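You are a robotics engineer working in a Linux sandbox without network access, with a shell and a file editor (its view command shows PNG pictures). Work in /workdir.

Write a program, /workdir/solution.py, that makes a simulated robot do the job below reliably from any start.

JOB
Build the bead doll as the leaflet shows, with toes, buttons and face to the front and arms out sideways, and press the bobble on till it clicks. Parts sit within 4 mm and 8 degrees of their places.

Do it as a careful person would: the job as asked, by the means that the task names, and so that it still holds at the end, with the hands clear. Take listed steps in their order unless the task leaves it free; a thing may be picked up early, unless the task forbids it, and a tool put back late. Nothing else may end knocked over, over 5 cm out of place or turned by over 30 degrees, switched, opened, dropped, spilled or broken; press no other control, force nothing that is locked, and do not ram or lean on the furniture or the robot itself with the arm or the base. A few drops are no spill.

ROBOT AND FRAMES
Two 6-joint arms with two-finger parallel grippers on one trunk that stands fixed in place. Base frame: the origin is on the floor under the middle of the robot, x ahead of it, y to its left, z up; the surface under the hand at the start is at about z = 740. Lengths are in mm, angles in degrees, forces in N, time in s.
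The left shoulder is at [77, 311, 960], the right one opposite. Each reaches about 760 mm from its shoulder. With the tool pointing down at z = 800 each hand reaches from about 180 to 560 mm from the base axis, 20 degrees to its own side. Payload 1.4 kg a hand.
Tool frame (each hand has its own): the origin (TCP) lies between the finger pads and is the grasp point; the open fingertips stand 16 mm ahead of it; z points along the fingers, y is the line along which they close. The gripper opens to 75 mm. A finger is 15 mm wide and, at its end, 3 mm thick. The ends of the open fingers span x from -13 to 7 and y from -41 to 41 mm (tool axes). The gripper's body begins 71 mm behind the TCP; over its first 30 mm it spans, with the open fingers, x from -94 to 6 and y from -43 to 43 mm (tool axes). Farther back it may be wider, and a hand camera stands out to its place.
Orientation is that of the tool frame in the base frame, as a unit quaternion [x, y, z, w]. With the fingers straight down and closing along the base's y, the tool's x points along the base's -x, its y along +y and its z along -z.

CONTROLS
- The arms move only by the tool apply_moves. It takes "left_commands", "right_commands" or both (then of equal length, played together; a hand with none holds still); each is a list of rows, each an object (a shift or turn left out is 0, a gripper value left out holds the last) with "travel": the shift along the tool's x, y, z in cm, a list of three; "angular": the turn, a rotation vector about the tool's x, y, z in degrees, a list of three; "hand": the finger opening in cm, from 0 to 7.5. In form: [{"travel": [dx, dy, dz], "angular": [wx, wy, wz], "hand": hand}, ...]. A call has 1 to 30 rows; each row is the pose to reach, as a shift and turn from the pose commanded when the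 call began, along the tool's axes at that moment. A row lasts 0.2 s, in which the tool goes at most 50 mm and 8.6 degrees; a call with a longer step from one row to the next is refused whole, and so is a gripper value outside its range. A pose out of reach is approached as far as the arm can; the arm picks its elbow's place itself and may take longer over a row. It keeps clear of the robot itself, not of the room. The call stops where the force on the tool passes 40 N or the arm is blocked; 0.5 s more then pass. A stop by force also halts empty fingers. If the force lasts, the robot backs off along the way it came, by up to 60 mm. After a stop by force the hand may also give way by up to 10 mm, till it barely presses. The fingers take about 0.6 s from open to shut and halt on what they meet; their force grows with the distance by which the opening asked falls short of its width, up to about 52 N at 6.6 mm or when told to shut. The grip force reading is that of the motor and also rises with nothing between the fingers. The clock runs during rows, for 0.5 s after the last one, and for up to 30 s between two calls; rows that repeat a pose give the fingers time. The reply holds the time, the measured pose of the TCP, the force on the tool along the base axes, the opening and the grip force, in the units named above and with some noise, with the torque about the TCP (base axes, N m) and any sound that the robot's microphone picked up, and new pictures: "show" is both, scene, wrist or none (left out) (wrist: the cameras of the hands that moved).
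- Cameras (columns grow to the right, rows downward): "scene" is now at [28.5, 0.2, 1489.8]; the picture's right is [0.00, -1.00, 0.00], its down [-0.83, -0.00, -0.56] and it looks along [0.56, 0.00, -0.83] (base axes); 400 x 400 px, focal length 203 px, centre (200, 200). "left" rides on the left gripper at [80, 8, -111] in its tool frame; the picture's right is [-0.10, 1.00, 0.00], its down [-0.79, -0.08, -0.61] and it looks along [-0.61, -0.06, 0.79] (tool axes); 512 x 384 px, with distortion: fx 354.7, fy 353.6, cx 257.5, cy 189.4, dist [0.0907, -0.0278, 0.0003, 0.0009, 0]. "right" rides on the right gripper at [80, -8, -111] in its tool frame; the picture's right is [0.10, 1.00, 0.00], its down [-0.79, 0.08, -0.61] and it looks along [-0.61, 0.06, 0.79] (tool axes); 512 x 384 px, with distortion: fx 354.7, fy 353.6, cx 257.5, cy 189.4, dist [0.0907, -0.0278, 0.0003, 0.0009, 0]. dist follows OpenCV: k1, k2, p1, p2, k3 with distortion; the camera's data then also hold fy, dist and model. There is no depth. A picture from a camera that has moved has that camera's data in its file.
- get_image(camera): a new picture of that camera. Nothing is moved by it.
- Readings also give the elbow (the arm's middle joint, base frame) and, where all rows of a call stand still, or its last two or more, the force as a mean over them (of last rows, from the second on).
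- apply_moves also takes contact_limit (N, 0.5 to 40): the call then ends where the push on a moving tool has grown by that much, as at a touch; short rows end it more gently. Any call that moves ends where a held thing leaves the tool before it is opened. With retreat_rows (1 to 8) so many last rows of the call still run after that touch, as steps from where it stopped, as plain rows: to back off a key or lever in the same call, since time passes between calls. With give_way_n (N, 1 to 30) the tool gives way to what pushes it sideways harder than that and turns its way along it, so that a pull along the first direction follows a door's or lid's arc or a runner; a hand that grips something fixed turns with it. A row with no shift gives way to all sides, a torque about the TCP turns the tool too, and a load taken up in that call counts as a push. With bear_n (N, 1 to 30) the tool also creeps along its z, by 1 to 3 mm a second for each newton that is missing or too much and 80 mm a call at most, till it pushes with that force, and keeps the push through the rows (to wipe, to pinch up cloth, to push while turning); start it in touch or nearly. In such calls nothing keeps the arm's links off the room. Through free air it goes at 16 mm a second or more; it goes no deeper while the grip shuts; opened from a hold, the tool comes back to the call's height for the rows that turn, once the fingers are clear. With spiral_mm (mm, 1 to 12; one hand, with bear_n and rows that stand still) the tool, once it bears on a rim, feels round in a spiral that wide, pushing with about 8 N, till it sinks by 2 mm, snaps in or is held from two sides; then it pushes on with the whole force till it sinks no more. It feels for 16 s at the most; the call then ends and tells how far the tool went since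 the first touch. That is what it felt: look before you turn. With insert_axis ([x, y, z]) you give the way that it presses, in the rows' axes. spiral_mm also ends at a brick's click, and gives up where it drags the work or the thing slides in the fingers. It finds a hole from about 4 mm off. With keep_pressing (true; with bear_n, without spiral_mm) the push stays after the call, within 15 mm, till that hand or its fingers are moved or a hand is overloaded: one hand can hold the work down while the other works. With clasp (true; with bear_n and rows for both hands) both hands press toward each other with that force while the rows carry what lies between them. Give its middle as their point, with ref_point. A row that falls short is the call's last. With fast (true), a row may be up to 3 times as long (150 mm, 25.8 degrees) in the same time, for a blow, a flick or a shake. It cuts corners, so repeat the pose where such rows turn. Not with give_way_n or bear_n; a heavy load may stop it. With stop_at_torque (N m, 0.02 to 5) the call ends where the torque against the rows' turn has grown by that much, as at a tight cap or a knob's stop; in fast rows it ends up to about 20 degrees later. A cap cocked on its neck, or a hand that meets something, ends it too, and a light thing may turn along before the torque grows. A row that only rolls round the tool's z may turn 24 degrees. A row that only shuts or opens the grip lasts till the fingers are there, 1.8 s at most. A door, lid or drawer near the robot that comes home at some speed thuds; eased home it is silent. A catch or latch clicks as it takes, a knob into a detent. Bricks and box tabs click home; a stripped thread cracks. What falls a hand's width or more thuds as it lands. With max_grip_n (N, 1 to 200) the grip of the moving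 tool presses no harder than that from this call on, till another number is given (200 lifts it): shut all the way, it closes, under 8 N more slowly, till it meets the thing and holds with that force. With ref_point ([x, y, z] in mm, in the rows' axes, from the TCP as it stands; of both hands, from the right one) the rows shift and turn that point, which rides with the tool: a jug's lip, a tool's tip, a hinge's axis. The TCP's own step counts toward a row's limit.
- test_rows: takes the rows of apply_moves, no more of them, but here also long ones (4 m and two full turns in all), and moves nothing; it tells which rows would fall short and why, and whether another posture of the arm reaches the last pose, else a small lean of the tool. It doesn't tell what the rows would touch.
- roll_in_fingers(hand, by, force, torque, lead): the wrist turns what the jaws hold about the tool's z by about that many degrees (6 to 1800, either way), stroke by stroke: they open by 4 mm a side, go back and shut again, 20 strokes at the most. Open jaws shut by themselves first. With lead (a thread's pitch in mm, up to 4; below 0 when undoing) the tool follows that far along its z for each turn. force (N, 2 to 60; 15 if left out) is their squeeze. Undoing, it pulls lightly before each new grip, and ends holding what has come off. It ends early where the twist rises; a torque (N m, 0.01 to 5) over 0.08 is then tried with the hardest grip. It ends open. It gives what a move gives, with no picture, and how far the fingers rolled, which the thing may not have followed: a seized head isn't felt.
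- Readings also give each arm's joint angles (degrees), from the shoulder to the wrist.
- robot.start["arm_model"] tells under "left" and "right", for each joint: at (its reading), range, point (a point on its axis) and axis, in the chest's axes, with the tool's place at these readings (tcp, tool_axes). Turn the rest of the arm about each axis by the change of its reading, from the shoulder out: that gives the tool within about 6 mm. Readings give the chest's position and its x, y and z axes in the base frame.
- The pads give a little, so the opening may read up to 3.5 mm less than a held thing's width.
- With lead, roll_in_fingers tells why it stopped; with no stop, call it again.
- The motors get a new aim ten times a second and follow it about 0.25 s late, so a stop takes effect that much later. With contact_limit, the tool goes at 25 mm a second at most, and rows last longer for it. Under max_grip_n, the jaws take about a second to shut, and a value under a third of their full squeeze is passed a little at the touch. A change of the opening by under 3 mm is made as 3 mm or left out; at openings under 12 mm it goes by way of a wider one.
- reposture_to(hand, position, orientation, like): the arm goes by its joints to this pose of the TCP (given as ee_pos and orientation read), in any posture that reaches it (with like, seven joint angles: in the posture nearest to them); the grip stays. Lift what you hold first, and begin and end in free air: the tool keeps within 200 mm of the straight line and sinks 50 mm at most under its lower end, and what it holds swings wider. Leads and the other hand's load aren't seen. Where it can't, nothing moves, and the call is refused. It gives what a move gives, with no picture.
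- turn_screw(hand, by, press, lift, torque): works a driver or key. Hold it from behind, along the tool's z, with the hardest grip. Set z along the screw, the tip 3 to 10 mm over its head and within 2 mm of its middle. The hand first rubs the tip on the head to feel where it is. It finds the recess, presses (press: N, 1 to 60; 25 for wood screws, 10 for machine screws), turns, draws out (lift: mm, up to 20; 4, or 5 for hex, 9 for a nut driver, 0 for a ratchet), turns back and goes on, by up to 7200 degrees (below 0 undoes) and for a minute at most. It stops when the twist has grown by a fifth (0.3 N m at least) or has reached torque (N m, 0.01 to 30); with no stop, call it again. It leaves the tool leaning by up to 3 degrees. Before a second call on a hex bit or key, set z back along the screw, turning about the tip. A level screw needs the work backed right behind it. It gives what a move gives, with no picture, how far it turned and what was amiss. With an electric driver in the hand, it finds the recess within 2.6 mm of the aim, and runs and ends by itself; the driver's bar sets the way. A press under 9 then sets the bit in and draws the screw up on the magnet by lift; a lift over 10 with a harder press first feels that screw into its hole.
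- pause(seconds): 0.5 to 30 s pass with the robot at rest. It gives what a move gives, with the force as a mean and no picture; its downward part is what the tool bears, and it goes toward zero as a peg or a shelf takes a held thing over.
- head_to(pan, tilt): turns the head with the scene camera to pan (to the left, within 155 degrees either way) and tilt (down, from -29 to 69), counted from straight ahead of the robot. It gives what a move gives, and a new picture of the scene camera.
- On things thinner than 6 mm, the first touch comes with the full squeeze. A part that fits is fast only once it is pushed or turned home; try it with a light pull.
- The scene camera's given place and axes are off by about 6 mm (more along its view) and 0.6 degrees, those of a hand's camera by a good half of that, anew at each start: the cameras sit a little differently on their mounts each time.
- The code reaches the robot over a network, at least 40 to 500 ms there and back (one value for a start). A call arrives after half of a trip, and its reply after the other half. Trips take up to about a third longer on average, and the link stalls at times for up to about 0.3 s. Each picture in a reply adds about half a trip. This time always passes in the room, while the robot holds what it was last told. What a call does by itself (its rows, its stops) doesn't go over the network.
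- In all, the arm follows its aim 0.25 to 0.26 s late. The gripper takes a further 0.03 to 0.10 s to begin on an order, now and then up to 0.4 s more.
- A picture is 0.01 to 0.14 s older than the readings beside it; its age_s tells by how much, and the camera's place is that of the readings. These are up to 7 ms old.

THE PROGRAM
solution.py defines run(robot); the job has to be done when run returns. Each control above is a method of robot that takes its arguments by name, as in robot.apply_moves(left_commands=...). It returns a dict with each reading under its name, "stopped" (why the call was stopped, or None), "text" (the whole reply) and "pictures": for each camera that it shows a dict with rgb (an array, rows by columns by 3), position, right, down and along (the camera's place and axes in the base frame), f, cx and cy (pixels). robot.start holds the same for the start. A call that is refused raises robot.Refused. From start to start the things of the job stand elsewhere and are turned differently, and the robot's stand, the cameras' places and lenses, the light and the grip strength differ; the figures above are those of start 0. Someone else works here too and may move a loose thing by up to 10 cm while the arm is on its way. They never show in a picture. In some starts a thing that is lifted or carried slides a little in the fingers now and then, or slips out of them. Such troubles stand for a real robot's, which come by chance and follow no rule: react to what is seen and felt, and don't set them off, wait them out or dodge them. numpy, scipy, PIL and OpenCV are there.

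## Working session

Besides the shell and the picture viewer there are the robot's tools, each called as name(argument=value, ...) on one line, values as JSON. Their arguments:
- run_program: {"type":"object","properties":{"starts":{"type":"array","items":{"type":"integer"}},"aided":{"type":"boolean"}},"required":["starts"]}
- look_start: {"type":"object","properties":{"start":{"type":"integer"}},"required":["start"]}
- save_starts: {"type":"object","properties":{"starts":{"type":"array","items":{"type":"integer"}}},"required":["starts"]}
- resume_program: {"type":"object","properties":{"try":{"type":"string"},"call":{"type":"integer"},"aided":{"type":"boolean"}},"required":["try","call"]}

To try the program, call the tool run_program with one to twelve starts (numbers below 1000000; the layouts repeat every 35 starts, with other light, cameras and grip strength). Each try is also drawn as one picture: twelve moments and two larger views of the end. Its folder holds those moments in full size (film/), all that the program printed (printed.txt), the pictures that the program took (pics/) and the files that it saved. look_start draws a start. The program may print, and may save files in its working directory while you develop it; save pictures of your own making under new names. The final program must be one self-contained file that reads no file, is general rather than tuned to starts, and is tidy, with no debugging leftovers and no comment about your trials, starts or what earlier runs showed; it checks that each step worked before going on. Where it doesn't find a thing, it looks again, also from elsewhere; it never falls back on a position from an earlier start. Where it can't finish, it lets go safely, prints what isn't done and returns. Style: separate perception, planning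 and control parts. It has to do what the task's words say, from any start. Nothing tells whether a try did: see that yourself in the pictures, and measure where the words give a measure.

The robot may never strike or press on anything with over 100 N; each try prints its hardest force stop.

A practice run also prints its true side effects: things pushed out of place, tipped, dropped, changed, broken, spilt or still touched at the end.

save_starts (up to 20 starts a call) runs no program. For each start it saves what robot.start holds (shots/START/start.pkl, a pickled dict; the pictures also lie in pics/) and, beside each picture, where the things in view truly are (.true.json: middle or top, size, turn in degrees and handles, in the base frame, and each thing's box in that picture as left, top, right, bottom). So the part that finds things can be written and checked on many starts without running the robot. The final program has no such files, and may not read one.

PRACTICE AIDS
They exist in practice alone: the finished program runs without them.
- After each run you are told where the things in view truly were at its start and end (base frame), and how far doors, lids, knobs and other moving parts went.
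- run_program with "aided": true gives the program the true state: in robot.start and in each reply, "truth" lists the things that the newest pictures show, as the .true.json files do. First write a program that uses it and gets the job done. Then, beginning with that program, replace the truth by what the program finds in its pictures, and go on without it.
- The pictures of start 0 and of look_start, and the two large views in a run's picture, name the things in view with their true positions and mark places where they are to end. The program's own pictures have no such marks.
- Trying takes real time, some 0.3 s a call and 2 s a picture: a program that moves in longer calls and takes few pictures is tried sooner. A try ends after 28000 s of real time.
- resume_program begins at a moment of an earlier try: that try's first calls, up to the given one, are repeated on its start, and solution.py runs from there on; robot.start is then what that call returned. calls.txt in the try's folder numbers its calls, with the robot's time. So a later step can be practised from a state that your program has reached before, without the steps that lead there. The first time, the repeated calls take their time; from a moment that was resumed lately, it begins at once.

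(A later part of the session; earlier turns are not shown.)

View /workdir/w/scenes0.png

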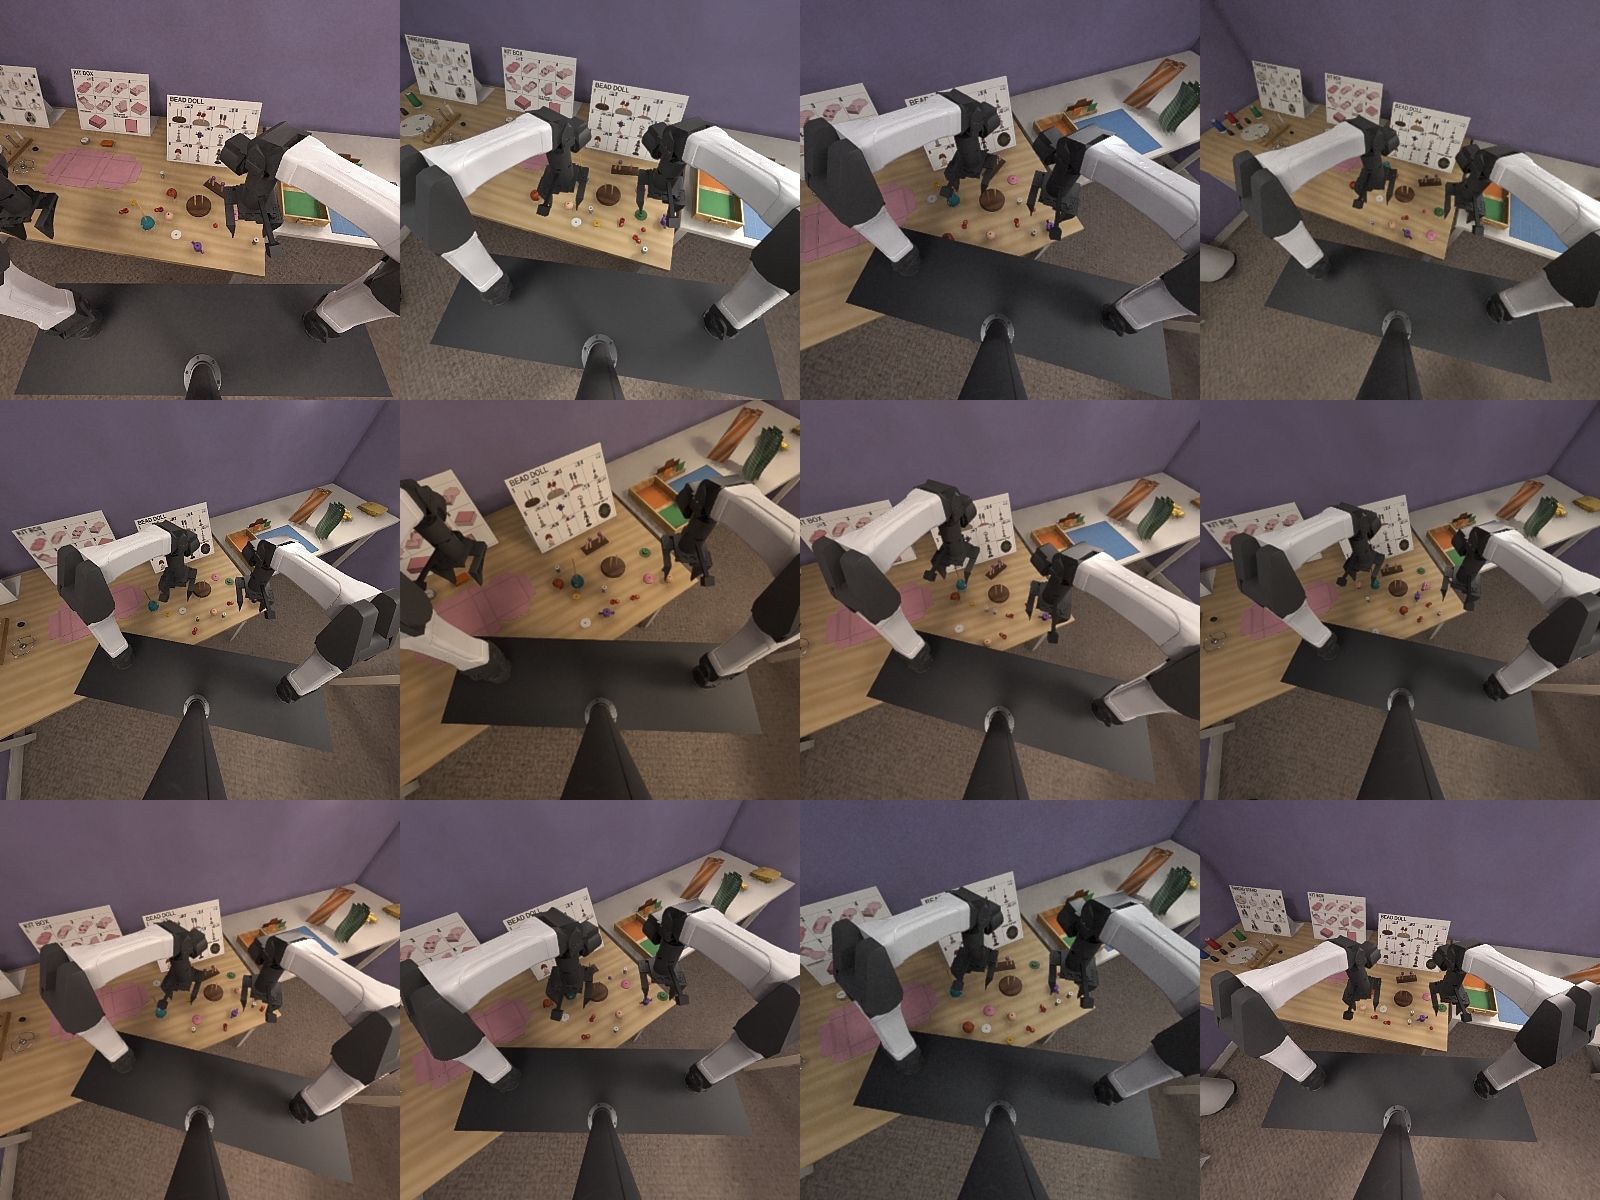

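```bash
cd /workdir; cat > w/lay2.py <<'E'
import json,pickle,numpy as np
from PIL import Image
for s in range(35):
    d=json.load(open(f'shots/{s}/pics/000_scene.true.json'))
    for t in d['things']:
        if 'arm' in t['name'] or 'bead' in t['name'] or t.get('tilt',0)>2: print(s, {k:v for k,v in t.items() if k!='box'})
W=Image.new('RGB',(1536,1152))
for i,(s,c) in enumerate([(0,'right'),(1,'right'),(1,'left'),(7,'right'),(7,'left'),(9,'right'),(9,'left'),(20,'right'),(31,'right')]):
    W.paste(Image.open(f'shots/{s}/pics/000_{c}.png'),(i%3*512,i//3*384))
W.save('w/a.png')
E
python3 w/lay2.py
```

```text
0 {'name': 'doll arm', 'centre': [580.0, -97.0, 780.0], 'size': [37.0, 20.0, 54.0], 'yaw': -130.0, 'tilt': 2, 'foot_top_z': [753.0, 807.0]}
0 {'name': 'doll arm', 'centre': [623.0, -46.0, 780.0], 'size': [37.0, 20.0, 54.0], 'yaw': 50.0, 'tilt': 1, 'foot_top_z': [753.0, 807.0]}
1 {'name': 'doll arm', 'centre': [554.0, -109.0, 762.0], 'size': [37.0, 20.0, 54.0], 'yaw': -32.0, 'tilt': 90, 'foot_top_z': [746.0, 777.0]}
1 {'name': 'doll arm', 'centre': [653.0, 1.0, 780.0], 'size': [37.0, 20.0, 54.0], 'yaw': 92.0, 'tilt': 1, 'foot_top_z': [753.0, 807.0]}
2 {'name': 'doll arm', 'centre': [591.0, 154.0, 780.0], 'size': [37.0, 20.0, 54.0], 'yaw': -20.0, 'tilt': 2, 'foot_top_z': [753.0, 807.0]}
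2 {'name': 'doll arm', 'centre': [528.0, 177.0, 780.0], 'size': [37.0, 20.0, 54.0], 'yaw': 160.0, 'tilt': 1, 'foot_top_z': [753.0, 807.0]}
3 {'name': 'doll arm', 'centre': [634.0, -80.0, 780.0], 'size': [37.0, 20.0, 54.0], 'yaw': -74.0, 'tilt': 2, 'foot_top_z': [753.0, 807.0]}
3 {'name': 'doll arm', 'centre': [615.0, -16.0, 780.0], 'size': [37.0, 20.0, 54.0], 'yaw': 106.0, 'tilt': 1, 'foot_top_z': [753.0, 807.0]}
4 {'name': 'doll arm', 'centre': [604.0, 171.0, 780.0], 'size': [37.0, 20.0, 54.0], 'yaw': -29.0, 'tilt': 2, 'foot_top_z': [753.0, 807.0]}
4 {'name': 'doll arm', 'centre': [546.0, 203.0, 780.0], 'size': [37.0, 20.0, 54.0], 'yaw': 151.0, 'tilt': 1, 'foot_top_z': [753.0, 807.0]}
5 {'name': 'doll arm', 'centre': [652.0, 19.0, 780.0], 'size': [37.0, 20.0, 54.0], 'yaw': -52.0, 'tilt': 2, 'foot_top_z': [753.0, 807.0]}
5 {'name': 'doll arm', 'centre': [610.0, 71.0, 780.0], 'size': [37.0, 20.0, 54.0], 'yaw': 128.0, 'tilt': 1, 'foot_top_z': [753.0, 807.0]}
6 {'name': 'doll arm', 'centre': [635.0, 157.0, 780.0], 'size': [37.0, 20.0, 54.0], 'yaw': -29.0, 'tilt': 2, 'foot_top_z': [753.0, 807.0]}
6 {'name': 'doll arm', 'centre': [576.0, 190.0, 780.0], 'size': [37.0, 20.0, 54.0], 'yaw': 151.0, 'tilt': 1, 'foot_top_z': [753.0, 807.0]}
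7 {'name': 'doll arm', 'centre': [501.0, -11.0, 753.0], 'size': [37.0, 20.0, 54.0], 'yaw': -67.0, 'tilt': 81, 'foot_top_z': [729.0, 777.0]}
7 {'name': 'doll arm', 'centre': [559.0, 219.0, 780.0], 'size': [37.0, 20.0, 54.0], 'yaw': 119.0, 'tilt': 1, 'foot_top_z': [753.0, 807.0]}
8 {'name': 'doll arm', 'centre': [649.0, 82.0, 780.0], 'size': [37.0, 20.0, 54.0], 'yaw': -46.0, 'tilt': 2, 'foot_top_z': [753.0, 807.0]}
8 {'name': 'doll arm', 'centre': [603.0, 130.0, 780.0], 'size': [37.0, 20.0, 54.0], 'yaw': 134.0, 'tilt': 1, 'foot_top_z': [753.0, 807.0]}
9 {'name': 'doll arm', 'centre': [561.0, -50.0, 748.0], 'size': [37.0, 20.0, 54.0], 'yaw': -106.0, 'tilt': 95, 'foot_top_z': [729.0, 767.0]}
9 {'name': 'doll arm', 'centre': [563.0, 114.0, 780.0], 'size': [37.0, 20.0, 54.0], 'yaw': 125.0, 'tilt': 1, 'foot_top_z': [753.0, 807.0]}
10 {'name': 'doll arm', 'centre': [578.0, 50.0, 780.0], 'size': [37.0, 20.0, 54.0], 'yaw': -72.0, 'tilt': 2, 'foot_top_z': [753.0, 807.0]}
10 {'name': 'doll arm', 'centre': [557.0, 114.0, 780.0], 'size': [37.0, 20.0, 54.0], 'yaw': 108.0, 'tilt': 1, 'foot_top_z': [753.0, 807.0]}
11 {'name': 'doll arm', 'centre': [659.0, -56.0, 780.0], 'size': [37.0, 20.0, 54.0], 'yaw': -80.0, 'tilt': 2, 'foot_top_z': [753.0, 807.0]}
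11 {'name': 'doll arm', 'centre': [647.0, 10.0, 780.0], 'size': [37.0, 20.0, 54.0], 'yaw': 100.0, 'tilt': 1, 'foot_top_z': [753.0, 807.0]}
12 {'name': 'doll arm', 'centre': [579.0, 163.0, 780.0], 'size': [37.0, 20.0, 54.0], 'yaw': -24.0, 'tilt': 2, 'foot_top_z': [753.0, 807.0]}
12 {'name': 'doll arm', 'centre': [518.0, 190.0, 780.0], 'size': [37.0, 20.0, 54.0], 'yaw': 156.0, 'tilt': 1, 'foot_top_z': [753.0, 807.0]}
13 {'name': 'doll arm', 'centre': [543.0, 155.0, 780.0], 'size': [37.0, 20.0, 54.0], 'yaw': -78.0, 'tilt': 2, 'foot_top_z': [753.0, 807.0]}
13 {'name': 'doll arm', 'centre': [529.0, 221.0, 780.0], 'size': [37.0, 20.0, 54.0], 'yaw': 102.0, 'tilt': 1, 'foot_top_z': [753.0, 807.0]}
14 {'name': 'doll arm', 'centre': [609.0, -109.0, 780.0], 'size': [37.0, 20.0, 54.0], 'yaw': -117.0, 'tilt': 2, 'foot_top_z': [753.0, 807.0]}
14 {'name': 'doll arm', 'centre': [639.0, -49.0, 780.0], 'size': [37.0, 20.0, 54.0], 'yaw': 63.0, 'tilt': 1, 'foot_top_z': [753.0, 807.0]}
14 {'name': 'arm rest', 'centre': [624.0, -79.0, 773.0], 'size': [130.0, 50.0, 66.0], 'yaw': -117.0, 'tilt': 0, 'foot_top_z': [740.0, 806.0]}
15 {'name': 'doll arm', 'centre': [557.0, 154.0, 780.0], 'size': [37.0, 20.0, 54.0], 'yaw': -55.0, 'tilt': 2, 'foot_top_z': [753.0, 807.0]}
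15 {'name': 'doll arm', 'centre': [518.0, 209.0, 780.0], 'size': [37.0, 20.0, 54.0], 'yaw': 125.0, 'tilt': 1, 'foot_top_z': [753.0, 807.0]}
16 {'name': 'doll arm', 'centre': [566.0, 119.0, 780.0], 'size': [37.0, 20.0, 54.0], 'yaw': -52.0, 'tilt': 2, 'foot_top_z': [753.0, 807.0]}
16 {'name': 'doll arm', 'centre': [525.0, 172.0, 780.0], 'size': [37.0, 20.0, 54.0], 'yaw': 127.0, 'tilt': 1, 'foot_top_z': [753.0, 807.0]}
16 {'name': 'arm rest', 'centre': [546.0, 146.0, 773.0], 'size': [130.0, 50.0, 66.0], 'yaw': -53.0, 'tilt': 0, 'foot_top_z': [740.0, 806.0]}
16 {'name': 'bead doll leaflet', 'centre': [679.0, 319.0, 873.0], 'size': [420.0, 193.0, 265.0], 'yaw': -54.0, 'tilt': 0, 'foot_top_z': [740.0, 1005.0]}
17 {'name': 'doll arm', 'centre': [615.0, 8.0, 780.0], 'size': [37.0, 20.0, 54.0], 'yaw': -110.0, 'tilt': 2, 'foot_top_z': [753.0, 807.0]}
17 {'name': 'doll arm', 'centre': [638.0, 71.0, 780.0], 'size': [37.0, 20.0, 54.0], 'yaw': 70.0, 'tilt': 1, 'foot_top_z': [753.0, 807.0]}
17 {'name': 'arm rest', 'centre': [626.0, 39.0, 773.0], 'size': [130.0, 50.0, 66.0], 'yaw': -110.0, 'tilt': 0, 'foot_top_z': [740.0, 806.0]}
18 {'name': 'doll arm', 'centre': [589.0, 113.0, 780.0], 'size': [37.0, 20.0, 54.0], 'yaw': -72.0, 'tilt': 2, 'foot_top_z': [753.0, 807.0]}
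18 {'name': 'doll arm', 'centre': [569.0, 177.0, 780.0], 'size': [37.0, 20.0, 54.0], 'yaw': 108.0, 'tilt': 1, 'foot_top_z': [753.0, 807.0]}
19 {'name': 'doll arm', 'centre': [558.0, 112.0, 780.0], 'size': [37.0, 20.0, 54.0], 'yaw': -39.0, 'tilt': 2, 'foot_top_z': [753.0, 807.0]}
19 {'name': 'doll arm', 'centre': [505.0, 154.0, 780.0], 'size': [37.0, 20.0, 54.0], 'yaw': 141.0, 'tilt': 1, 'foot_top_z': [753.0, 807.0]}
20 {'name': 'doll arm', 'centre': [590.0, 5.0, 748.0], 'size': [37.0, 20.0, 54.0], 'yaw': 72.0, 'tilt': 95, 'foot_top_z': [729.0, 767.0]}
20 {'name': 'doll arm', 'centre': [559.0, 173.0, 780.0], 'size': [37.0, 20.0, 54.0], 'yaw': 115.0, 'tilt': 1, 'foot_top_z': [753.0, 807.0]}
21 {'name': 'doll arm', 'centre': [537.0, 185.0, 780.0], 'size': [37.0, 20.0, 54.0], 'yaw': -19.0, 'tilt': 2, 'foot_top_z': [753.0, 807.0]}
21 {'name': 'arm rest', 'centre': [505.0, 196.0, 773.0], 'size': [130.0, 50.0, 66.0], 'yaw': -19.0, 'tilt': 0, 'foot_top_z': [740.0, 806.0]}
22 {'name': 'doll arm', 'centre': [588.0, 125.0, 780.0], 'size': [37.0, 20.0, 54.0], 'yaw': -54.0, 'tilt': 2, 'foot_top_z': [753.0, 807.0]}
22 {'name': 'doll arm', 'centre': [548.0, 179.0, 780.0], 'size': [37.0, 20.0, 54.0], 'yaw': 126.0, 'tilt': 1, 'foot_top_z': [753.0, 807.0]}
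23 {'name': 'doll arm', 'centre': [626.0, 19.0, 780.0], 'size': [37.0, 20.0, 54.0], 'yaw': -98.0, 'tilt': 2, 'foot_top_z': [753.0, 807.0]}
23 {'name': 'doll arm', 'centre': [635.0, 85.0, 780.0], 'size': [37.0, 20.0, 54.0], 'yaw': 82.0, 'tilt': 1, 'foot_top_z': [753.0, 807.0]}
24 {'name': 'doll arm', 'centre': [593.0, 91.0, 780.0], 'size': [37.0, 20.0, 54.0], 'yaw': -72.0, 'tilt': 2, 'foot_top_z': [753.0, 807.0]}
24 {'name': 'doll arm', 'centre': [572.0, 155.0, 780.0], 'size': [37.0, 20.0, 54.0], 'yaw': 108.0, 'tilt': 1, 'foot_top_z': [753.0, 807.0]}
25 {'name': 'doll arm', 'centre': [688.0, 18.0, 780.0], 'size': [37.0, 20.0, 54.0], 'yaw': -104.0, 'tilt': 2, 'foot_top_z': [753.0, 807.0]}
25 {'name': 'doll arm', 'centre': [705.0, 83.0, 780.0], 'size': [37.0, 20.0, 54.0], 'yaw': 75.0, 'tilt': 1, 'foot_top_z': [753.0, 807.0]}
26 {'name': 'doll arm', 'centre': [588.0, 125.0, 780.0], 'size': [37.0, 20.0, 54.0], 'yaw': -54.0, 'tilt': 2, 'foot_top_z': [753.0, 807.0]}
26 {'name': 'doll arm', 'centre': [548.0, 179.0, 780.0], 'size': [37.0, 20.0, 54.0], 'yaw': 126.0, 'tilt': 1, 'foot_top_z': [753.0, 807.0]}
27 {'name': 'doll arm', 'centre': [602.0, 81.0, 780.0], 'size': [37.0, 20.0, 54.0], 'yaw': -60.0, 'tilt': 2, 'foot_top_z': [753.0, 807.0]}
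27 {'name': 'doll arm', 'centre': [568.0, 139.0, 780.0], 'size': [37.0, 20.0, 54.0], 'yaw': 120.0, 'tilt': 1, 'foot_top_z': [753.0, 807.0]}
28 {'name': 'doll arm', 'centre': [596.0, -88.0, 780.0], 'size': [37.0, 20.0, 54.0], 'yaw': -135.0, 'tilt': 2, 'foot_top_z': [753.0, 807.0]}
28 {'name': 'doll arm', 'centre': [643.0, -41.0, 780.0], 'size': [37.0, 20.0, 54.0], 'yaw': 45.0, 'tilt': 1, 'foot_top_z': [753.0, 807.0]}
28 {'name': 'arm rest', 'centre': [620.0, -64.0, 773.0], 'size': [130.0, 50.0, 66.0], 'yaw': -135.0, 'tilt': 0, 'foot_top_z': [740.0, 806.0]}
29 {'name': 'doll arm', 'centre': [694.0, -6.0, 780.0], 'size': [37.0, 20.0, 54.0], 'yaw': -25.0, 'tilt': 2, 'foot_top_z': [753.0, 807.0]}
29 {'name': 'doll arm', 'centre': [633.0, 22.0, 780.0], 'size': [37.0, 20.0, 54.0], 'yaw': 155.0, 'tilt': 1, 'foot_top_z': [753.0, 807.0]}
30 {'name': 'doll arm', 'centre': [643.0, 19.0, 780.0], 'size': [37.0, 20.0, 54.0], 'yaw': -72.0, 'tilt': 2, 'foot_top_z': [753.0, 807.0]}
30 {'name': 'doll arm', 'centre': [622.0, 83.0, 780.0], 'size': [37.0, 20.0, 54.0], 'yaw': 108.0, 'tilt': 1, 'foot_top_z': [753.0, 807.0]}
31 {'name': 'doll arm', 'centre': [570.0, -22.0, 748.0], 'size': [37.0, 20.0, 54.0], 'yaw': -51.0, 'tilt': 95, 'foot_top_z': [729.0, 767.0]}
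31 {'name': 'doll arm', 'centre': [471.0, 210.0, 780.0], 'size': [37.0, 20.0, 54.0], 'yaw': 146.0, 'tilt': 1, 'foot_top_z': [753.0, 807.0]}
32 {'name': 'doll arm', 'centre': [601.0, 159.0, 780.0], 'size': [37.0, 20.0, 54.0], 'yaw': -43.0, 'tilt': 2, 'foot_top_z': [753.0, 807.0]}
32 {'name': 'doll arm', 'centre': [552.0, 205.0, 780.0], 'size': [37.0, 20.0, 54.0], 'yaw': 137.0, 'tilt': 1, 'foot_top_z': [753.0, 807.0]}
33 {'name': 'doll arm', 'centre': [470.0, 118.0, 762.0], 'size': [37.0, 20.0, 54.0], 'yaw': -6.0, 'tilt': 89, 'foot_top_z': [746.0, 778.0]}
33 {'name': 'doll arm', 'centre': [451.0, 292.0, 780.0], 'size': [37.0, 20.0, 54.0], 'yaw': 111.0, 'tilt': 1, 'foot_top_z': [753.0, 807.0]}
33 {'name': 'arm rest', 'centre': [463.0, 260.0, 773.0], 'size': [130.0, 50.0, 66.0], 'yaw': -69.0, 'tilt': 0, 'foot_top_z': [740.0, 806.0]}
33 {'name': 'bead doll leaflet', 'centre': [629.0, 369.0, 873.0], 'size': [420.0, 193.0, 265.0], 'yaw': -54.0, 'tilt': 0, 'foot_top_z': [740.0, 1005.0]}
34 {'name': 'doll arm', 'centre': [648.0, 46.0, 780.0], 'size': [37.0, 20.0, 54.0], 'yaw': -109.0, 'tilt': 2, 'foot_top_z': [753.0, 807.0]}
```

View /workdir/w/a.png

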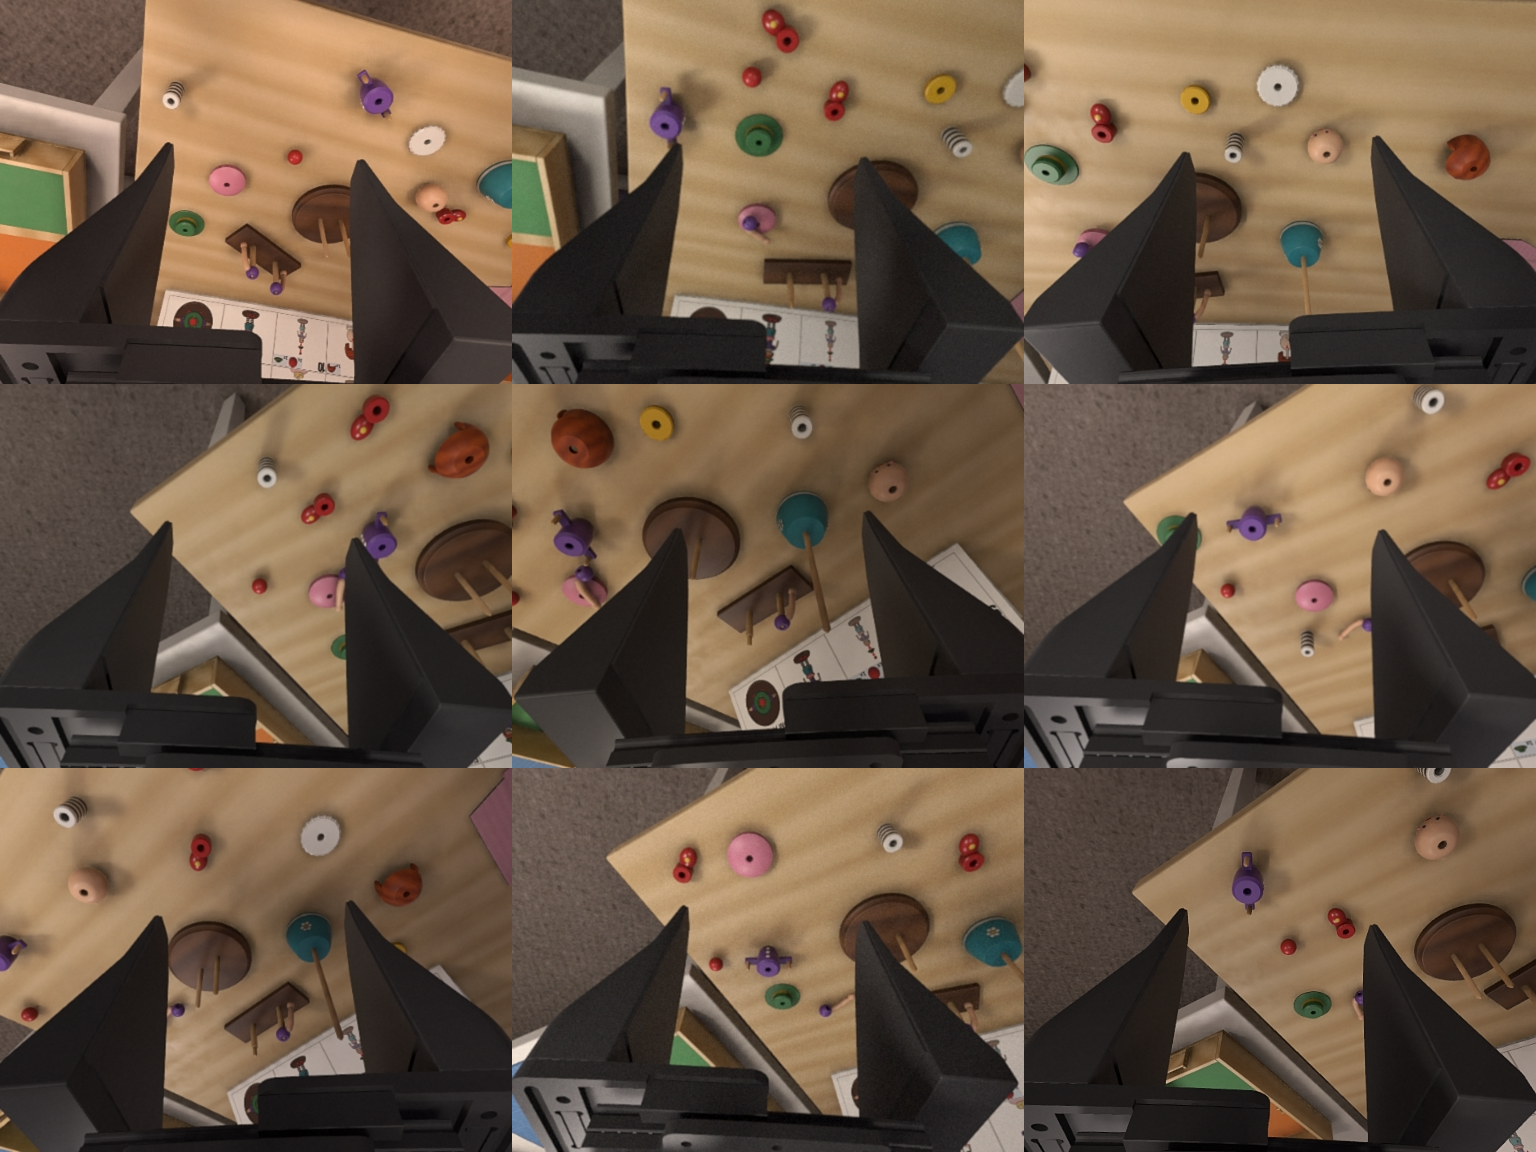

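```bash
cd /workdir; cat > w/base.py <<'E'
import numpy as np, json, pickle, os
from scipy.spatial.transform import Rotation as Rot
def rv(v): return Rot.from_rotvec(np.radians(v)).as_matrix()
def down(yaw=0,pitch=0):
    # yaw: heading of tool -x (the way the camera looks); pitch: fingers swing forward
    R0=np.array([[-1.,0,0],[0,1,0],[0,0,-1]])
    return rv([0,0,yaw])@rv([0,-pitch,0])@R0
class Arm:
    def __init__(s,robot,side):
        s.r=robot; s.side=side; s.last=robot.start
        s.cp,s.cR=s.pose()
    def pose(s):
        return np.array(s.last[s.side+'_ee_pos'],float), Rot.from_quat(s.last[s.side+'_orientation']).as_matrix()
    def go(s,p,R=None,hand=None,step=40,astep=8,hold=0,**kw):
        p=np.array(p,float); R=s.cR if R is None else R
        d=s.cR.T@(p-s.cp); w=np.degrees(Rot.from_matrix(s.cR.T@R).as_rotvec())
        n=int(max(1,np.ceil(np.linalg.norm(d)/step),np.ceil(np.linalg.norm(w)/astep)))
        if n+hold>30:
            s.go(s.cp+(p-s.cp)/2,s.cR@rv(w/2),hand,step,astep); return s.go(p,R,hand,step,astep,hold,**kw)
        rows=[dict(travel=list(d*min(k,n)/n/10),angular=list(w*min(k,n)/n)) for k in range(1,n+1+hold)]
        if hand is not None:
            for r in rows: r['hand']=hand/10
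        s.last=s.r.apply_moves(**{s.side+'_commands':rows},**kw)
        s.cp,s.cR=p,R
        mp,mR=s.pose()
        print(s.side,'cmd',np.round(p,1),'err',np.round(mp-p,1),'rot',np.round(np.degrees(Rot.from_matrix(mR@R.T).as_rotvec()),1),'F',s.last[s.side+'_force'],'w',s.last[s.side+'_width'],'stop',s.last['stopped'])
        if s.last['stopped']: s.cp,s.cR=mp,mR
        return s.last
E
cat > solution.py <<'E'
import sys, os
print(os.getcwd(), os.listdir('.'))
sys.path.insert(0,'/workdir/w')
from base import *
def run(robot):
    print([m for m in dir(robot) if not m.startswith('_')])
    L=Arm(robot,'left'); R=Arm(robot,'right')
    print(robot.start['truth'] if 'truth' in robot.start else None)
    # leaflet of start 0: about (760,-30), facing -x
    for (x,y,z) in [(520,-110,1000),(560,-60,1020),(600,-10,1040),(600,-110,1040),(600,-170,1040),(600,-170,960),(600,-110,960),(600,-10,960),(600,50,960),(600,50,1040)]:
        r=R.go([x,y,z],down(0,35),hand=75,show='wrist')
    print(r['text'])
    print(r.keys())
E
```

```text
(no output)
```

run_program(starts=[0], aided=true)

```text
start 0: the program ran to its end; ended at 11 s after 10 calls; force stops 0; side effects: none; picture: runs/004_start0/film.png
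truly, at the start (base frame, mm): doll plinth middle [508.0, 14.0, 783.0], turned -86.0 degrees; doll shoe middle [478.0, 336.0, 747.0], turned -161.0 degrees; striped doll stocking middle [338.0, -204.0, 758.0], turned -163.0 degrees; doll shoe middle [487.0, 186.0, 747.0], turned -176.0 degrees; doll skirt middle [419.0, 223.0, 827.0], turned -131.0 degrees; doll flounce middle [461.0, -139.0, 747.0], turned 150.0 degrees; doll sash middle [525.0, 303.0, 744.0], turned 126.0 degrees; doll bodice middle [314.0, 17.0, 758.0], turned 44.0 degrees; doll arm middle [580.0, -97.0, 780.0], turned -130.0 degrees; doll arm middle [623.0, -46.0, 780.0], turned 50.0 degrees; doll ruff middle [371.0, 103.0, 744.0], turned 137.0 degrees; doll head middle [450.0, 138.0, 756.0], turned 136.0 degrees; doll wig middle [569.0, 135.0, 757.0], turned -118.0 degrees; doll hat middle [553.0, -197.0, 748.0], turned -103.0 degrees; hat bobble middle [409.0, -55.0, 749.0], turned -104.0 degrees; pink kit box right lid wing middle [624.0, 427.0, 741.0], turned to 0.0 degrees (shut 90.0, open 0.0)
truly, at the end (base frame, mm): doll plinth middle [508.0, 14.0, 783.0], turned -86.0 degrees; doll shoe middle [478.0, 336.0, 747.0], turned -161.0 degrees; striped doll stocking middle [338.0, -204.0, 758.0], turned -163.0 degrees; doll shoe middle [487.0, 186.0, 747.0], turned -176.0 degrees; striped doll stocking middle [674.0, 189.0, 758.0], turned -117.0 degrees; doll skirt middle [419.0, 223.0, 827.0], turned -131.0 degrees; doll flounce middle [461.0, -139.0, 747.0], turned 150.0 degrees; doll sash middle [525.0, 303.0, 744.0], turned 126.0 degrees; doll bodice middle [314.0, 17.0, 758.0], turned 44.0 degrees; doll arm middle [580.0, -97.0, 780.0], turned -130.0 degrees; doll ruff middle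 [371.0, 103.0, 744.0], turned 137.0 degrees; doll head middle [450.0, 138.0, 756.0], turned 136.0 degrees; doll wig middle [569.0, 135.0, 757.0], turned -118.0 degrees; doll hat middle [553.0, -197.0, 748.0], turned -103.0 degrees; arm rest middle [602.0, -71.0, 773.0], turned -130.0 degrees; bead doll leaflet middle [847.0, -43.0, 873.0], turned -99.0 degrees
truly, parts that move: pink kit box right lid wing turns from 90 (shut) to 0 (open) degrees: 0 at the start, 0 to 0 on the way, 0 at the end; pink kit box right back ear turns from 90 (shut) to 0 (open) degrees: 0 at the start, 0 to 0 on the way, 0 at the end; pink kit box lid flap turns from 90 (shut) to 0 (open) degrees: 0 at the start, 0 to 0 on the way, 0 at the end
0.2  2.8 -0.4] F [-2.4, -1.6, -1.2] w 75.0 stop None
right cmd [ 560.  -60. 1020.] err [ 3.4 -3.9  7.8] rot [ 2.  -3.2  1.1] F [-2.3, -1.1, -0.1] w 75.0 stop None
right cmd [ 600.  -10. 1040.] err [-44.1 -58.  -16. ] rot [ 0.8 -1.1  0.7] F [-1.6, -0.8, -1.1] w 75.0 stop None
right cmd [ 600. -110. 1040.] err [-49.9 -62.7 -30.9] rot [-0.9  1.6 -2. ] F [3.2, 0.7, 1.3] w 75.0 stop None
right cmd [ 600. -170. 1040.] err [-47.7 -61.6 -32.1] rot [-0.7  1.6 -1.9] F [4.9, 0.9, 1.9] w 75.0 stop None
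right cmd [ 600. -170.  960.] err [-58.5 -62.9 -30.3] rot [-0.8  3.5 -0.9] F [2.0, -0.3, 0.2] w 75.0 stop None
right cmd [ 600. -110.  960.] err [-48.2 -58.1 -18.7] rot [ 0.7 -1.   1.9] F [-3.5, -0.6, -2.2] w 75.0 stop None
right cmd [600. -10. 960.] err [-47.9 -57.  -18.3] rot [ 0.8 -0.7  1.3] F [-3.2, -1.7, -1.2] w 75.0 stop None
right cmd [600.  50. 960.] err [-44.9 -54.3 -15.8] rot [ 1.7 -1.7  1.9] F [-3.7, -1.3, -0.6] w 75.0 stop None
right cmd [ 600.   50. 1040.] err [-42.7 -51.4 -57.6] rot [ 2.4 -3.2  1. ] F [-1.7, -0.5, 0.9] w 75.0 stop None
time_s: 11.3
left_ee_pos: [259.8, 465.8, 975.8]
left_orientation: [-0.004, 1.0, 0.002, -0.006]
left_force: [-0.2, 0.5, 0.7]
left_wrist_torque: [0.01, 0.03, 0.0]
left_width: 75.0
left_finger_force: 0.1
left_joint angles: [-33.9, 5.5, 0.0, 99.9, 75.1, 90.5, -33.5]
left_elbow: [97.1, 325.1, 1223.0]
right_ee_pos: [557.3, -1.4, 982.4]
right_orientation: [-0.002, 0.945, 0.023, 0.327]
right_force: [-1.7, -0.5, 0.9]
right_wrist_torque: [0.03, 0.01, 0.03]
right_width: 75.0
right_finger_force: 0.0
right_joint angles: [34.1, 60.6, 0.0, 16.9, 68.1, 107.9, 28.2]
right_elbow: [267.1, -159.9, 1089.1]
right hand out of reach, approached as far as the arm can: row 1 (row 1: the arm can't take that pose from this posture; short by 11.0 mm and 0.0 degrees)
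right joints allow a turn about the tool's z of: [10.0, 0.0]
chest position: [0.2, -0.0, 960.2]
chest axes: [[1.0, 0.0, 0.0], [0.0, 1.0, 0.0], [0.0, 0.0, 1.0]]
head pan, tilt: [0.2, 55.8]
dict_keys(['stopped', 'text', 'time_s', 'left_ee_pos', 'left_orientation', 'left_force', 'left_wrist_torque', 'left_width', 'left_finger_force', 'left_joint angles', 'left_elbow', 'right_ee_pos', 'right_orientation', 'right_force', 'right_wrist_torque', 'right_width', 'right_finger_force', 'right_joint angles', 'right_elbow', 'right hand out of reach, approached as far as the arm can', "right joints allow a turn about the tool's z of", 'chest position', 'chest axes', 'head pan, tilt', 'truth', 'pictures'])
```

```bash
cd /workdir; ls runs/004_start0 runs/004_start0/pics; head -c 1500 runs/004_start0/printed.txt; cat runs/004_start0/calls.txt
cat > w/sheet.py <<'E'
import sys
from PIL import Image, ImageDraw
# usage: sheet.py out cols scale rot files...
out,cols,sc,rot=sys.argv[1],int(sys.argv[2]),float(sys.argv[3]),int(sys.argv[4]); fs=sys.argv[5:]
ims=[Image.open(f).convert('RGB').rotate(rot) for f in fs]
w,h=int(max(i.width for i in ims)*sc),int(max(i.height for i in ims)*sc)
W=Image.new('RGB',(w*cols,h*((len(ims)+cols-1)//cols)))
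for i,im in enumerate(ims):
    im=im.resize((int(im.width*sc),int(im.height*sc)),Image.BICUBIC); ImageDraw.Draw(im).text((2,2),fs[i].split('/')[-1],fill=(255,255,0))
    W.paste(im,(i%cols*w,i//cols*h))
W.save(out)
E
python3 w/sheet.py w/a.png 3 1 180 $(ls runs/004_start0/pics/*right.png | tail -9)
```

```text
runs/004_start0:
calls.txt
film
film.png
pics
printed.txt
solution.py

runs/004_start0/pics:
000_left.json
000_left.png
000_right.json
000_right.png
000_scene.json
000_scene.png
001_right.json
001_right.png
002_right.json
002_right.png
003_right.json
003_right.png
004_right.json
004_right.png
005_right.json
005_right.png
007_right.json
007_right.png
008_right.json
008_right.png
009_right.json
009_right.png
010_right.json
010_right.png
011_right.json
011_right.png
/workdir/runs/004_start0 ['.link', 'solution.py', 'printed.txt', 'pics']
['Refused', 'start']
[{'name': 'doll plinth', 'centre': [508.0, 14.0, 783.0], 'size': [110.0, 110.0, 85.0], 'yaw': -86.0, 'tilt': 0, 'foot_top_z': [740.0, 825.0]}, {'name': 'doll shoe', 'centre': [478.0, 336.0, 747.0], 'size': [22.0, 41.0, 15.0], 'yaw': -161.0, 'tilt': 0, 'foot_top_z': [740.0, 755.0]}, {'name': 'striped doll stocking', 'centre': [338.0, -204.0, 758.0], 'size': [19.0, 19.0, 36.0], 'yaw': -163.0, 'tilt': 0, 'foot_top_z': [740.0, 776.0]}, {'name': 'doll shoe', 'centre': [487.0, 186.0, 747.0], 'size': [22.0, 41.0, 15.0], 'yaw': -176.0, 'tilt': 0, 'foot_top_z': [740.0, 755.0]}, {'name': 'doll skirt', 'centre': [419.0, 223.0, 827.0], 'size': [58.0, 58.0, 175.0], 'yaw': -131.0, 'tilt': 0, 'foot_top_z': [740.0, 915.0]}, {'name': 'doll flounce', 'centre': [461.0, -139.0, 747.0], 'size': [52.0, 52.0, 15.0], 'yaw': 150.0, 'tilt': 0, 'foot_top_z': [740.0, 755.0]}, {'name': 'doll sash', 'centre': [525.0, 303.0, 744.0], 'size': [30.0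, 30.0, 9.0], 'yaw': 126.0, 'tilt': 0, 'foot_top_z': [740.0, 749.0]}, {'name': 'doll bodice', 'centre': [314.0, 17.0, 758.0], 'size': [63.0, 32.0, 36.0], 'yaw': 44.0, 'tilt': 0, 'foot_top_z': [740.0, 776.0]}, {'name': 'doll arm', 'centre': [580.0, -97.0, 780.0], 'size': [37.0, 20.0, 54.0], 'yaw': -130.0, 'tilt': 2, 'foot_top_z': [753.0, 807.0]}, {'name': 'doll arm', 'centre': [623.0, -46.0, 780.0], 'size': [37.0, 20.0, 54.0], 'yaw': 50.0, 'tilt': 1, 'foot_top_z': [753.0, 81 2.0 s apply_moves
2 3.0 s apply_moves
3 3.8 s apply_moves
4 5.0 s apply_moves
5 6.0 s apply_moves
6 7.0 s apply_moves
7 8.0 s apply_moves
8 9.4 s apply_moves
9 10.4 s apply_moves
10 11.3 s apply_moves
```

View /workdir/w/a.png

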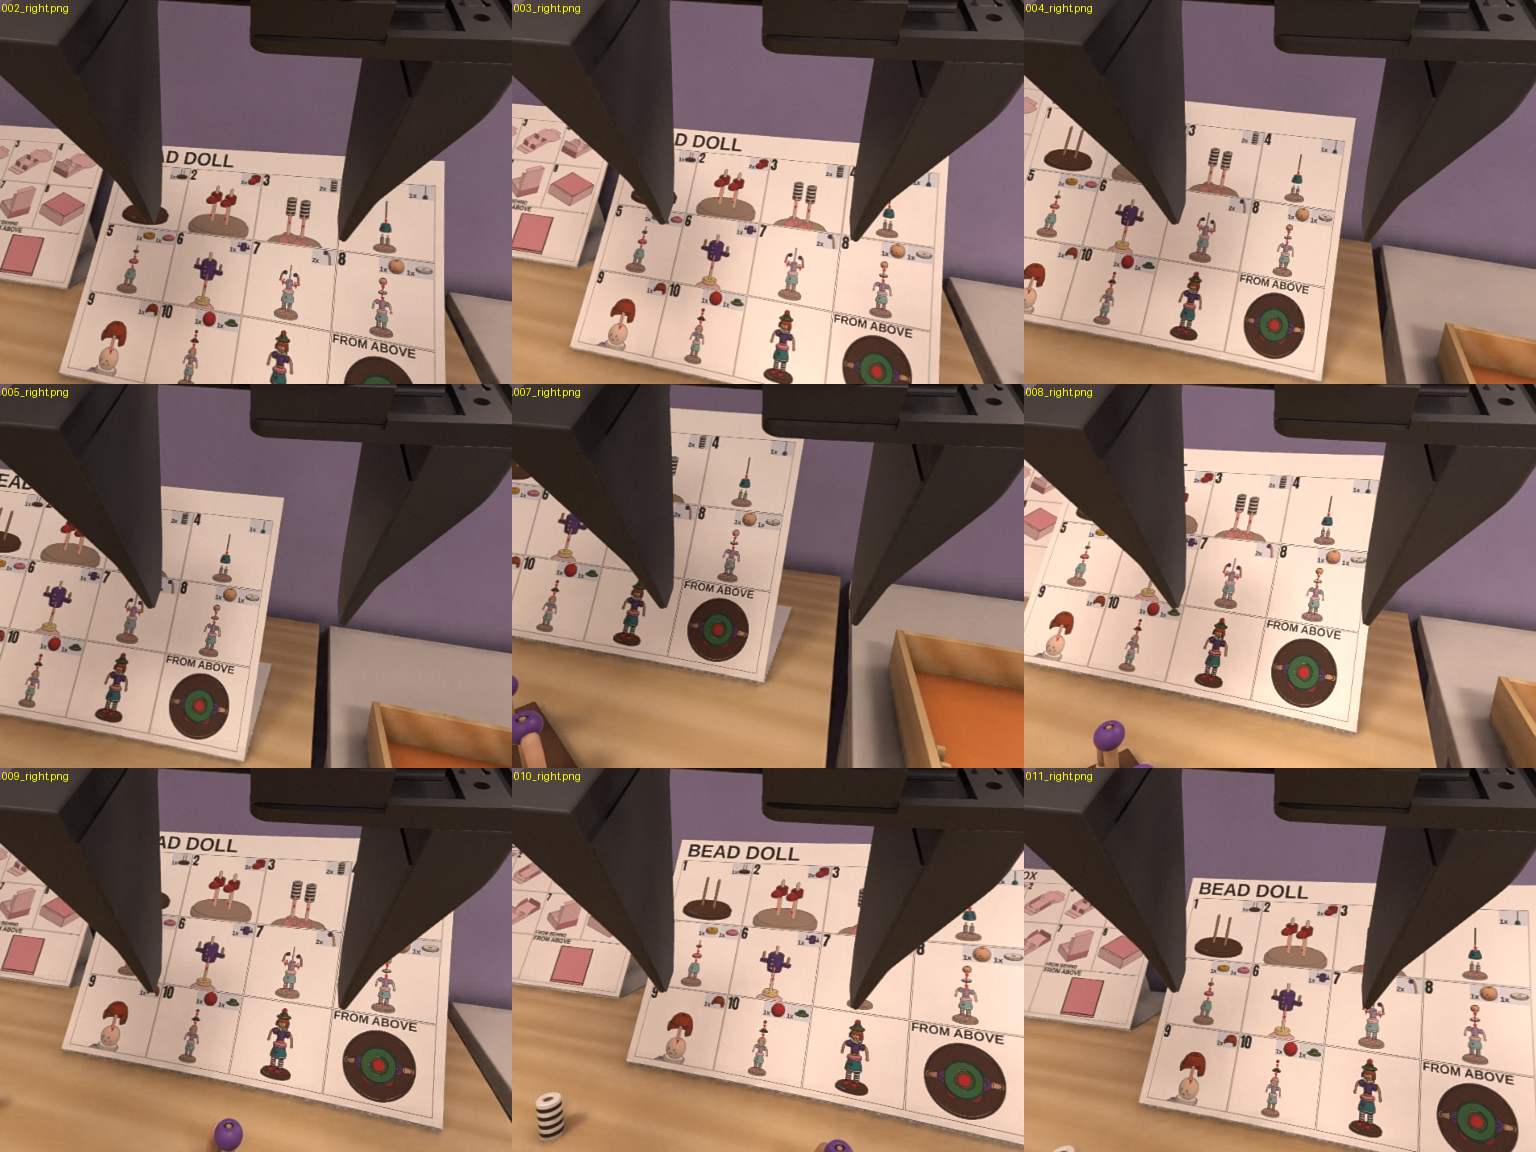

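```bash
cd /workdir; cat > w/kin.py <<'E'
import numpy as np, pickle
from scipy.spatial.transform import Rotation as Rot
from base import rv, down
def rodr(a,t):
    K=np.array([[0,-a[2],a[1]],[a[2],0,-a[0]],[-a[1],a[0],0]])
    return np.eye(3)+np.sin(t)*K+(1-np.cos(t))*K@K
IDX=[0,1,3,4,5,6]
class Kin:
    def __init__(s,start,side):
        m=start['arm_model'][side]
        s.at=np.array(m['at'])[IDX]; s.rng=np.array(m['range'])[IDX]
        c=np.array(start['chest position'])
        s.pt=np.array(m['point'])[IDX]+c; s.ax=np.array(m['axis'])[IDX]; s.ax/=np.linalg.norm(s.ax,axis=1)[:,None]
        s.p0=np.array(m['tcp'])+c; s.R0=Rot.from_matrix(np.array(m['tool_axes']).T).as_matrix()
    def fk(s,q,full=False):
        R=np.eye(3); t=np.zeros(3); P=[];A=[]
        for i in range(6):
            P.append(R@s.pt[i]+t); A.append(R@s.ax[i])
            Q=rodr(s.ax[i],np.radians(q[i]-s.at[i]))
            t=t+R@(s.pt[i]-Q@s.pt[i]); R=R@Q
        p=R@s.p0+t
        if full: return p,R@s.R0,np.array(P),np.array(A)
        return p,R@s.R0
    def ik(s,p,R,q=None,it=60):
        q=s.at.copy() if q is None else np.array(q,float)
        for k in range(it):
            pp,RR,P,A=s.fk(q,True)
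            e=np.r_[p-pp,200*Rot.from_matrix(R@RR.T).as_rotvec()]
            if np.linalg.norm(e)<0.05: break
            J=np.r_[np.cross(A,pp-P).T,200*A.T]
            dq=np.degrees(np.linalg.solve(J.T@J+4*np.eye(6),J.T@e))
            dq*=min(1,25/np.abs(dq).max())
            q=np.clip(q+dq,s.rng[:,0],s.rng[:,1])
        return q,np.linalg.norm(e)
if __name__=='__main__':
    np.set_printoptions(precision=1,suppress=True,linewidth=200)
    st=pickle.load(open('shots/0/start.pkl','rb'))
    K=Kin(st,'right')
    print(K.fk([34.1, 60.6, 16.9, 68.1, 107.9, 28.2]), Rot.from_quat([-0.002, 0.945, 0.023, 0.327]).as_matrix())
    # radial reach with tool heading along the radius
    for pitch in [-30,-15,0,10,20,30,45,60,75,90]:
        print('pitch',pitch)
        for z in [750,800,850,900,950,1000,1050]:
            ok=[r for r in range(60,900,10) if K.ik(np.array([60+r,-300,z]),down(0,pitch),[0,40,60,40,90,0])[1]<1]
            print('   z',z,(min(ok),max(ok)) if ok else None,end='')
        print()
E
cd /workdir; time python3 w/kin.py
```

```text
(array([557.3,  -1.3, 982.7]), array([[-0.8, -0. ,  0.6],
       [ 0. ,  1. ,  0. ],
       [-0.6,  0. , -0.8]])) [[-0.8 -0.   0.6]
 [ 0.   1.   0. ]
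 [-0.6  0.  -0.8]]
pitch -30
   z 750 (60, 360)   z 800 (60, 340)   z 850 (60, 310)   z 900 (60, 260)   z 950 (60, 170)   z 1000 None   z 1050 None
pitch -15
   z 750 (60, 430)   z 800 (60, 420)   z 850 (60, 400)   z 900 (60, 360)   z 950 (60, 300)   z 1000 None   z 1050 None
pitch 0
   z 750 (60, 490)   z 800 (60, 480)   z 850 (60, 470)   z 900 (60, 450)   z 950 (60, 410)   z 1000 (90, 350)   z 1050 None
pitch 10
   z 750 (100, 530)   z 800 (60, 520)   z 850 (60, 510)   z 900 (60, 500)   z 950 (60, 470)   z 1000 (70, 430)   z 1050 (150, 360)
pitch 20
   z 750 (140, 570)   z 800 (90, 570)   z 850 (60, 560)   z 900 (60, 540)   z 950 (60, 520)   z 1000 (60, 490)   z 1050 (100, 450)
pitch 30
   z 750 (190, 610)   z 800 (150, 610)   z 850 (70, 600)   z 900 (60, 590)   z 950 (60, 570)   z 1000 (60, 540)   z 1050 (80, 500)
pitch 45
   z 750 (250, 670)   z 800 (240, 670)   z 850 (140, 660)   z 900 (110, 650)   z 950 (70, 630)   z 1000 (60, 610)   z 1050 (60, 580)
pitch 60
   z 750 (330, 720)   z 800 (300, 720)   z 850 (280, 720)   z 900 (180, 710)   z 950 (160, 700)   z 1000 (110, 680)   z 1050 (60, 660)
pitch 75
   z 750 (470, 740)   z 800 (420, 750)   z 850 (340, 750)   z 900 (320, 750)   z 950 (220, 740)   z 1000 (190, 730)   z 1050 (150, 720)
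pitch 90
   z 750 (590, 740)   z 800 (560, 760)   z 850 (530, 770)   z 900 (470, 770)   z 950 (340, 770)   z 1000 (240, 770)   z 1050 (220, 750)
real	0m45.803s
user	0m43.966s
sys	0m0.062s
```

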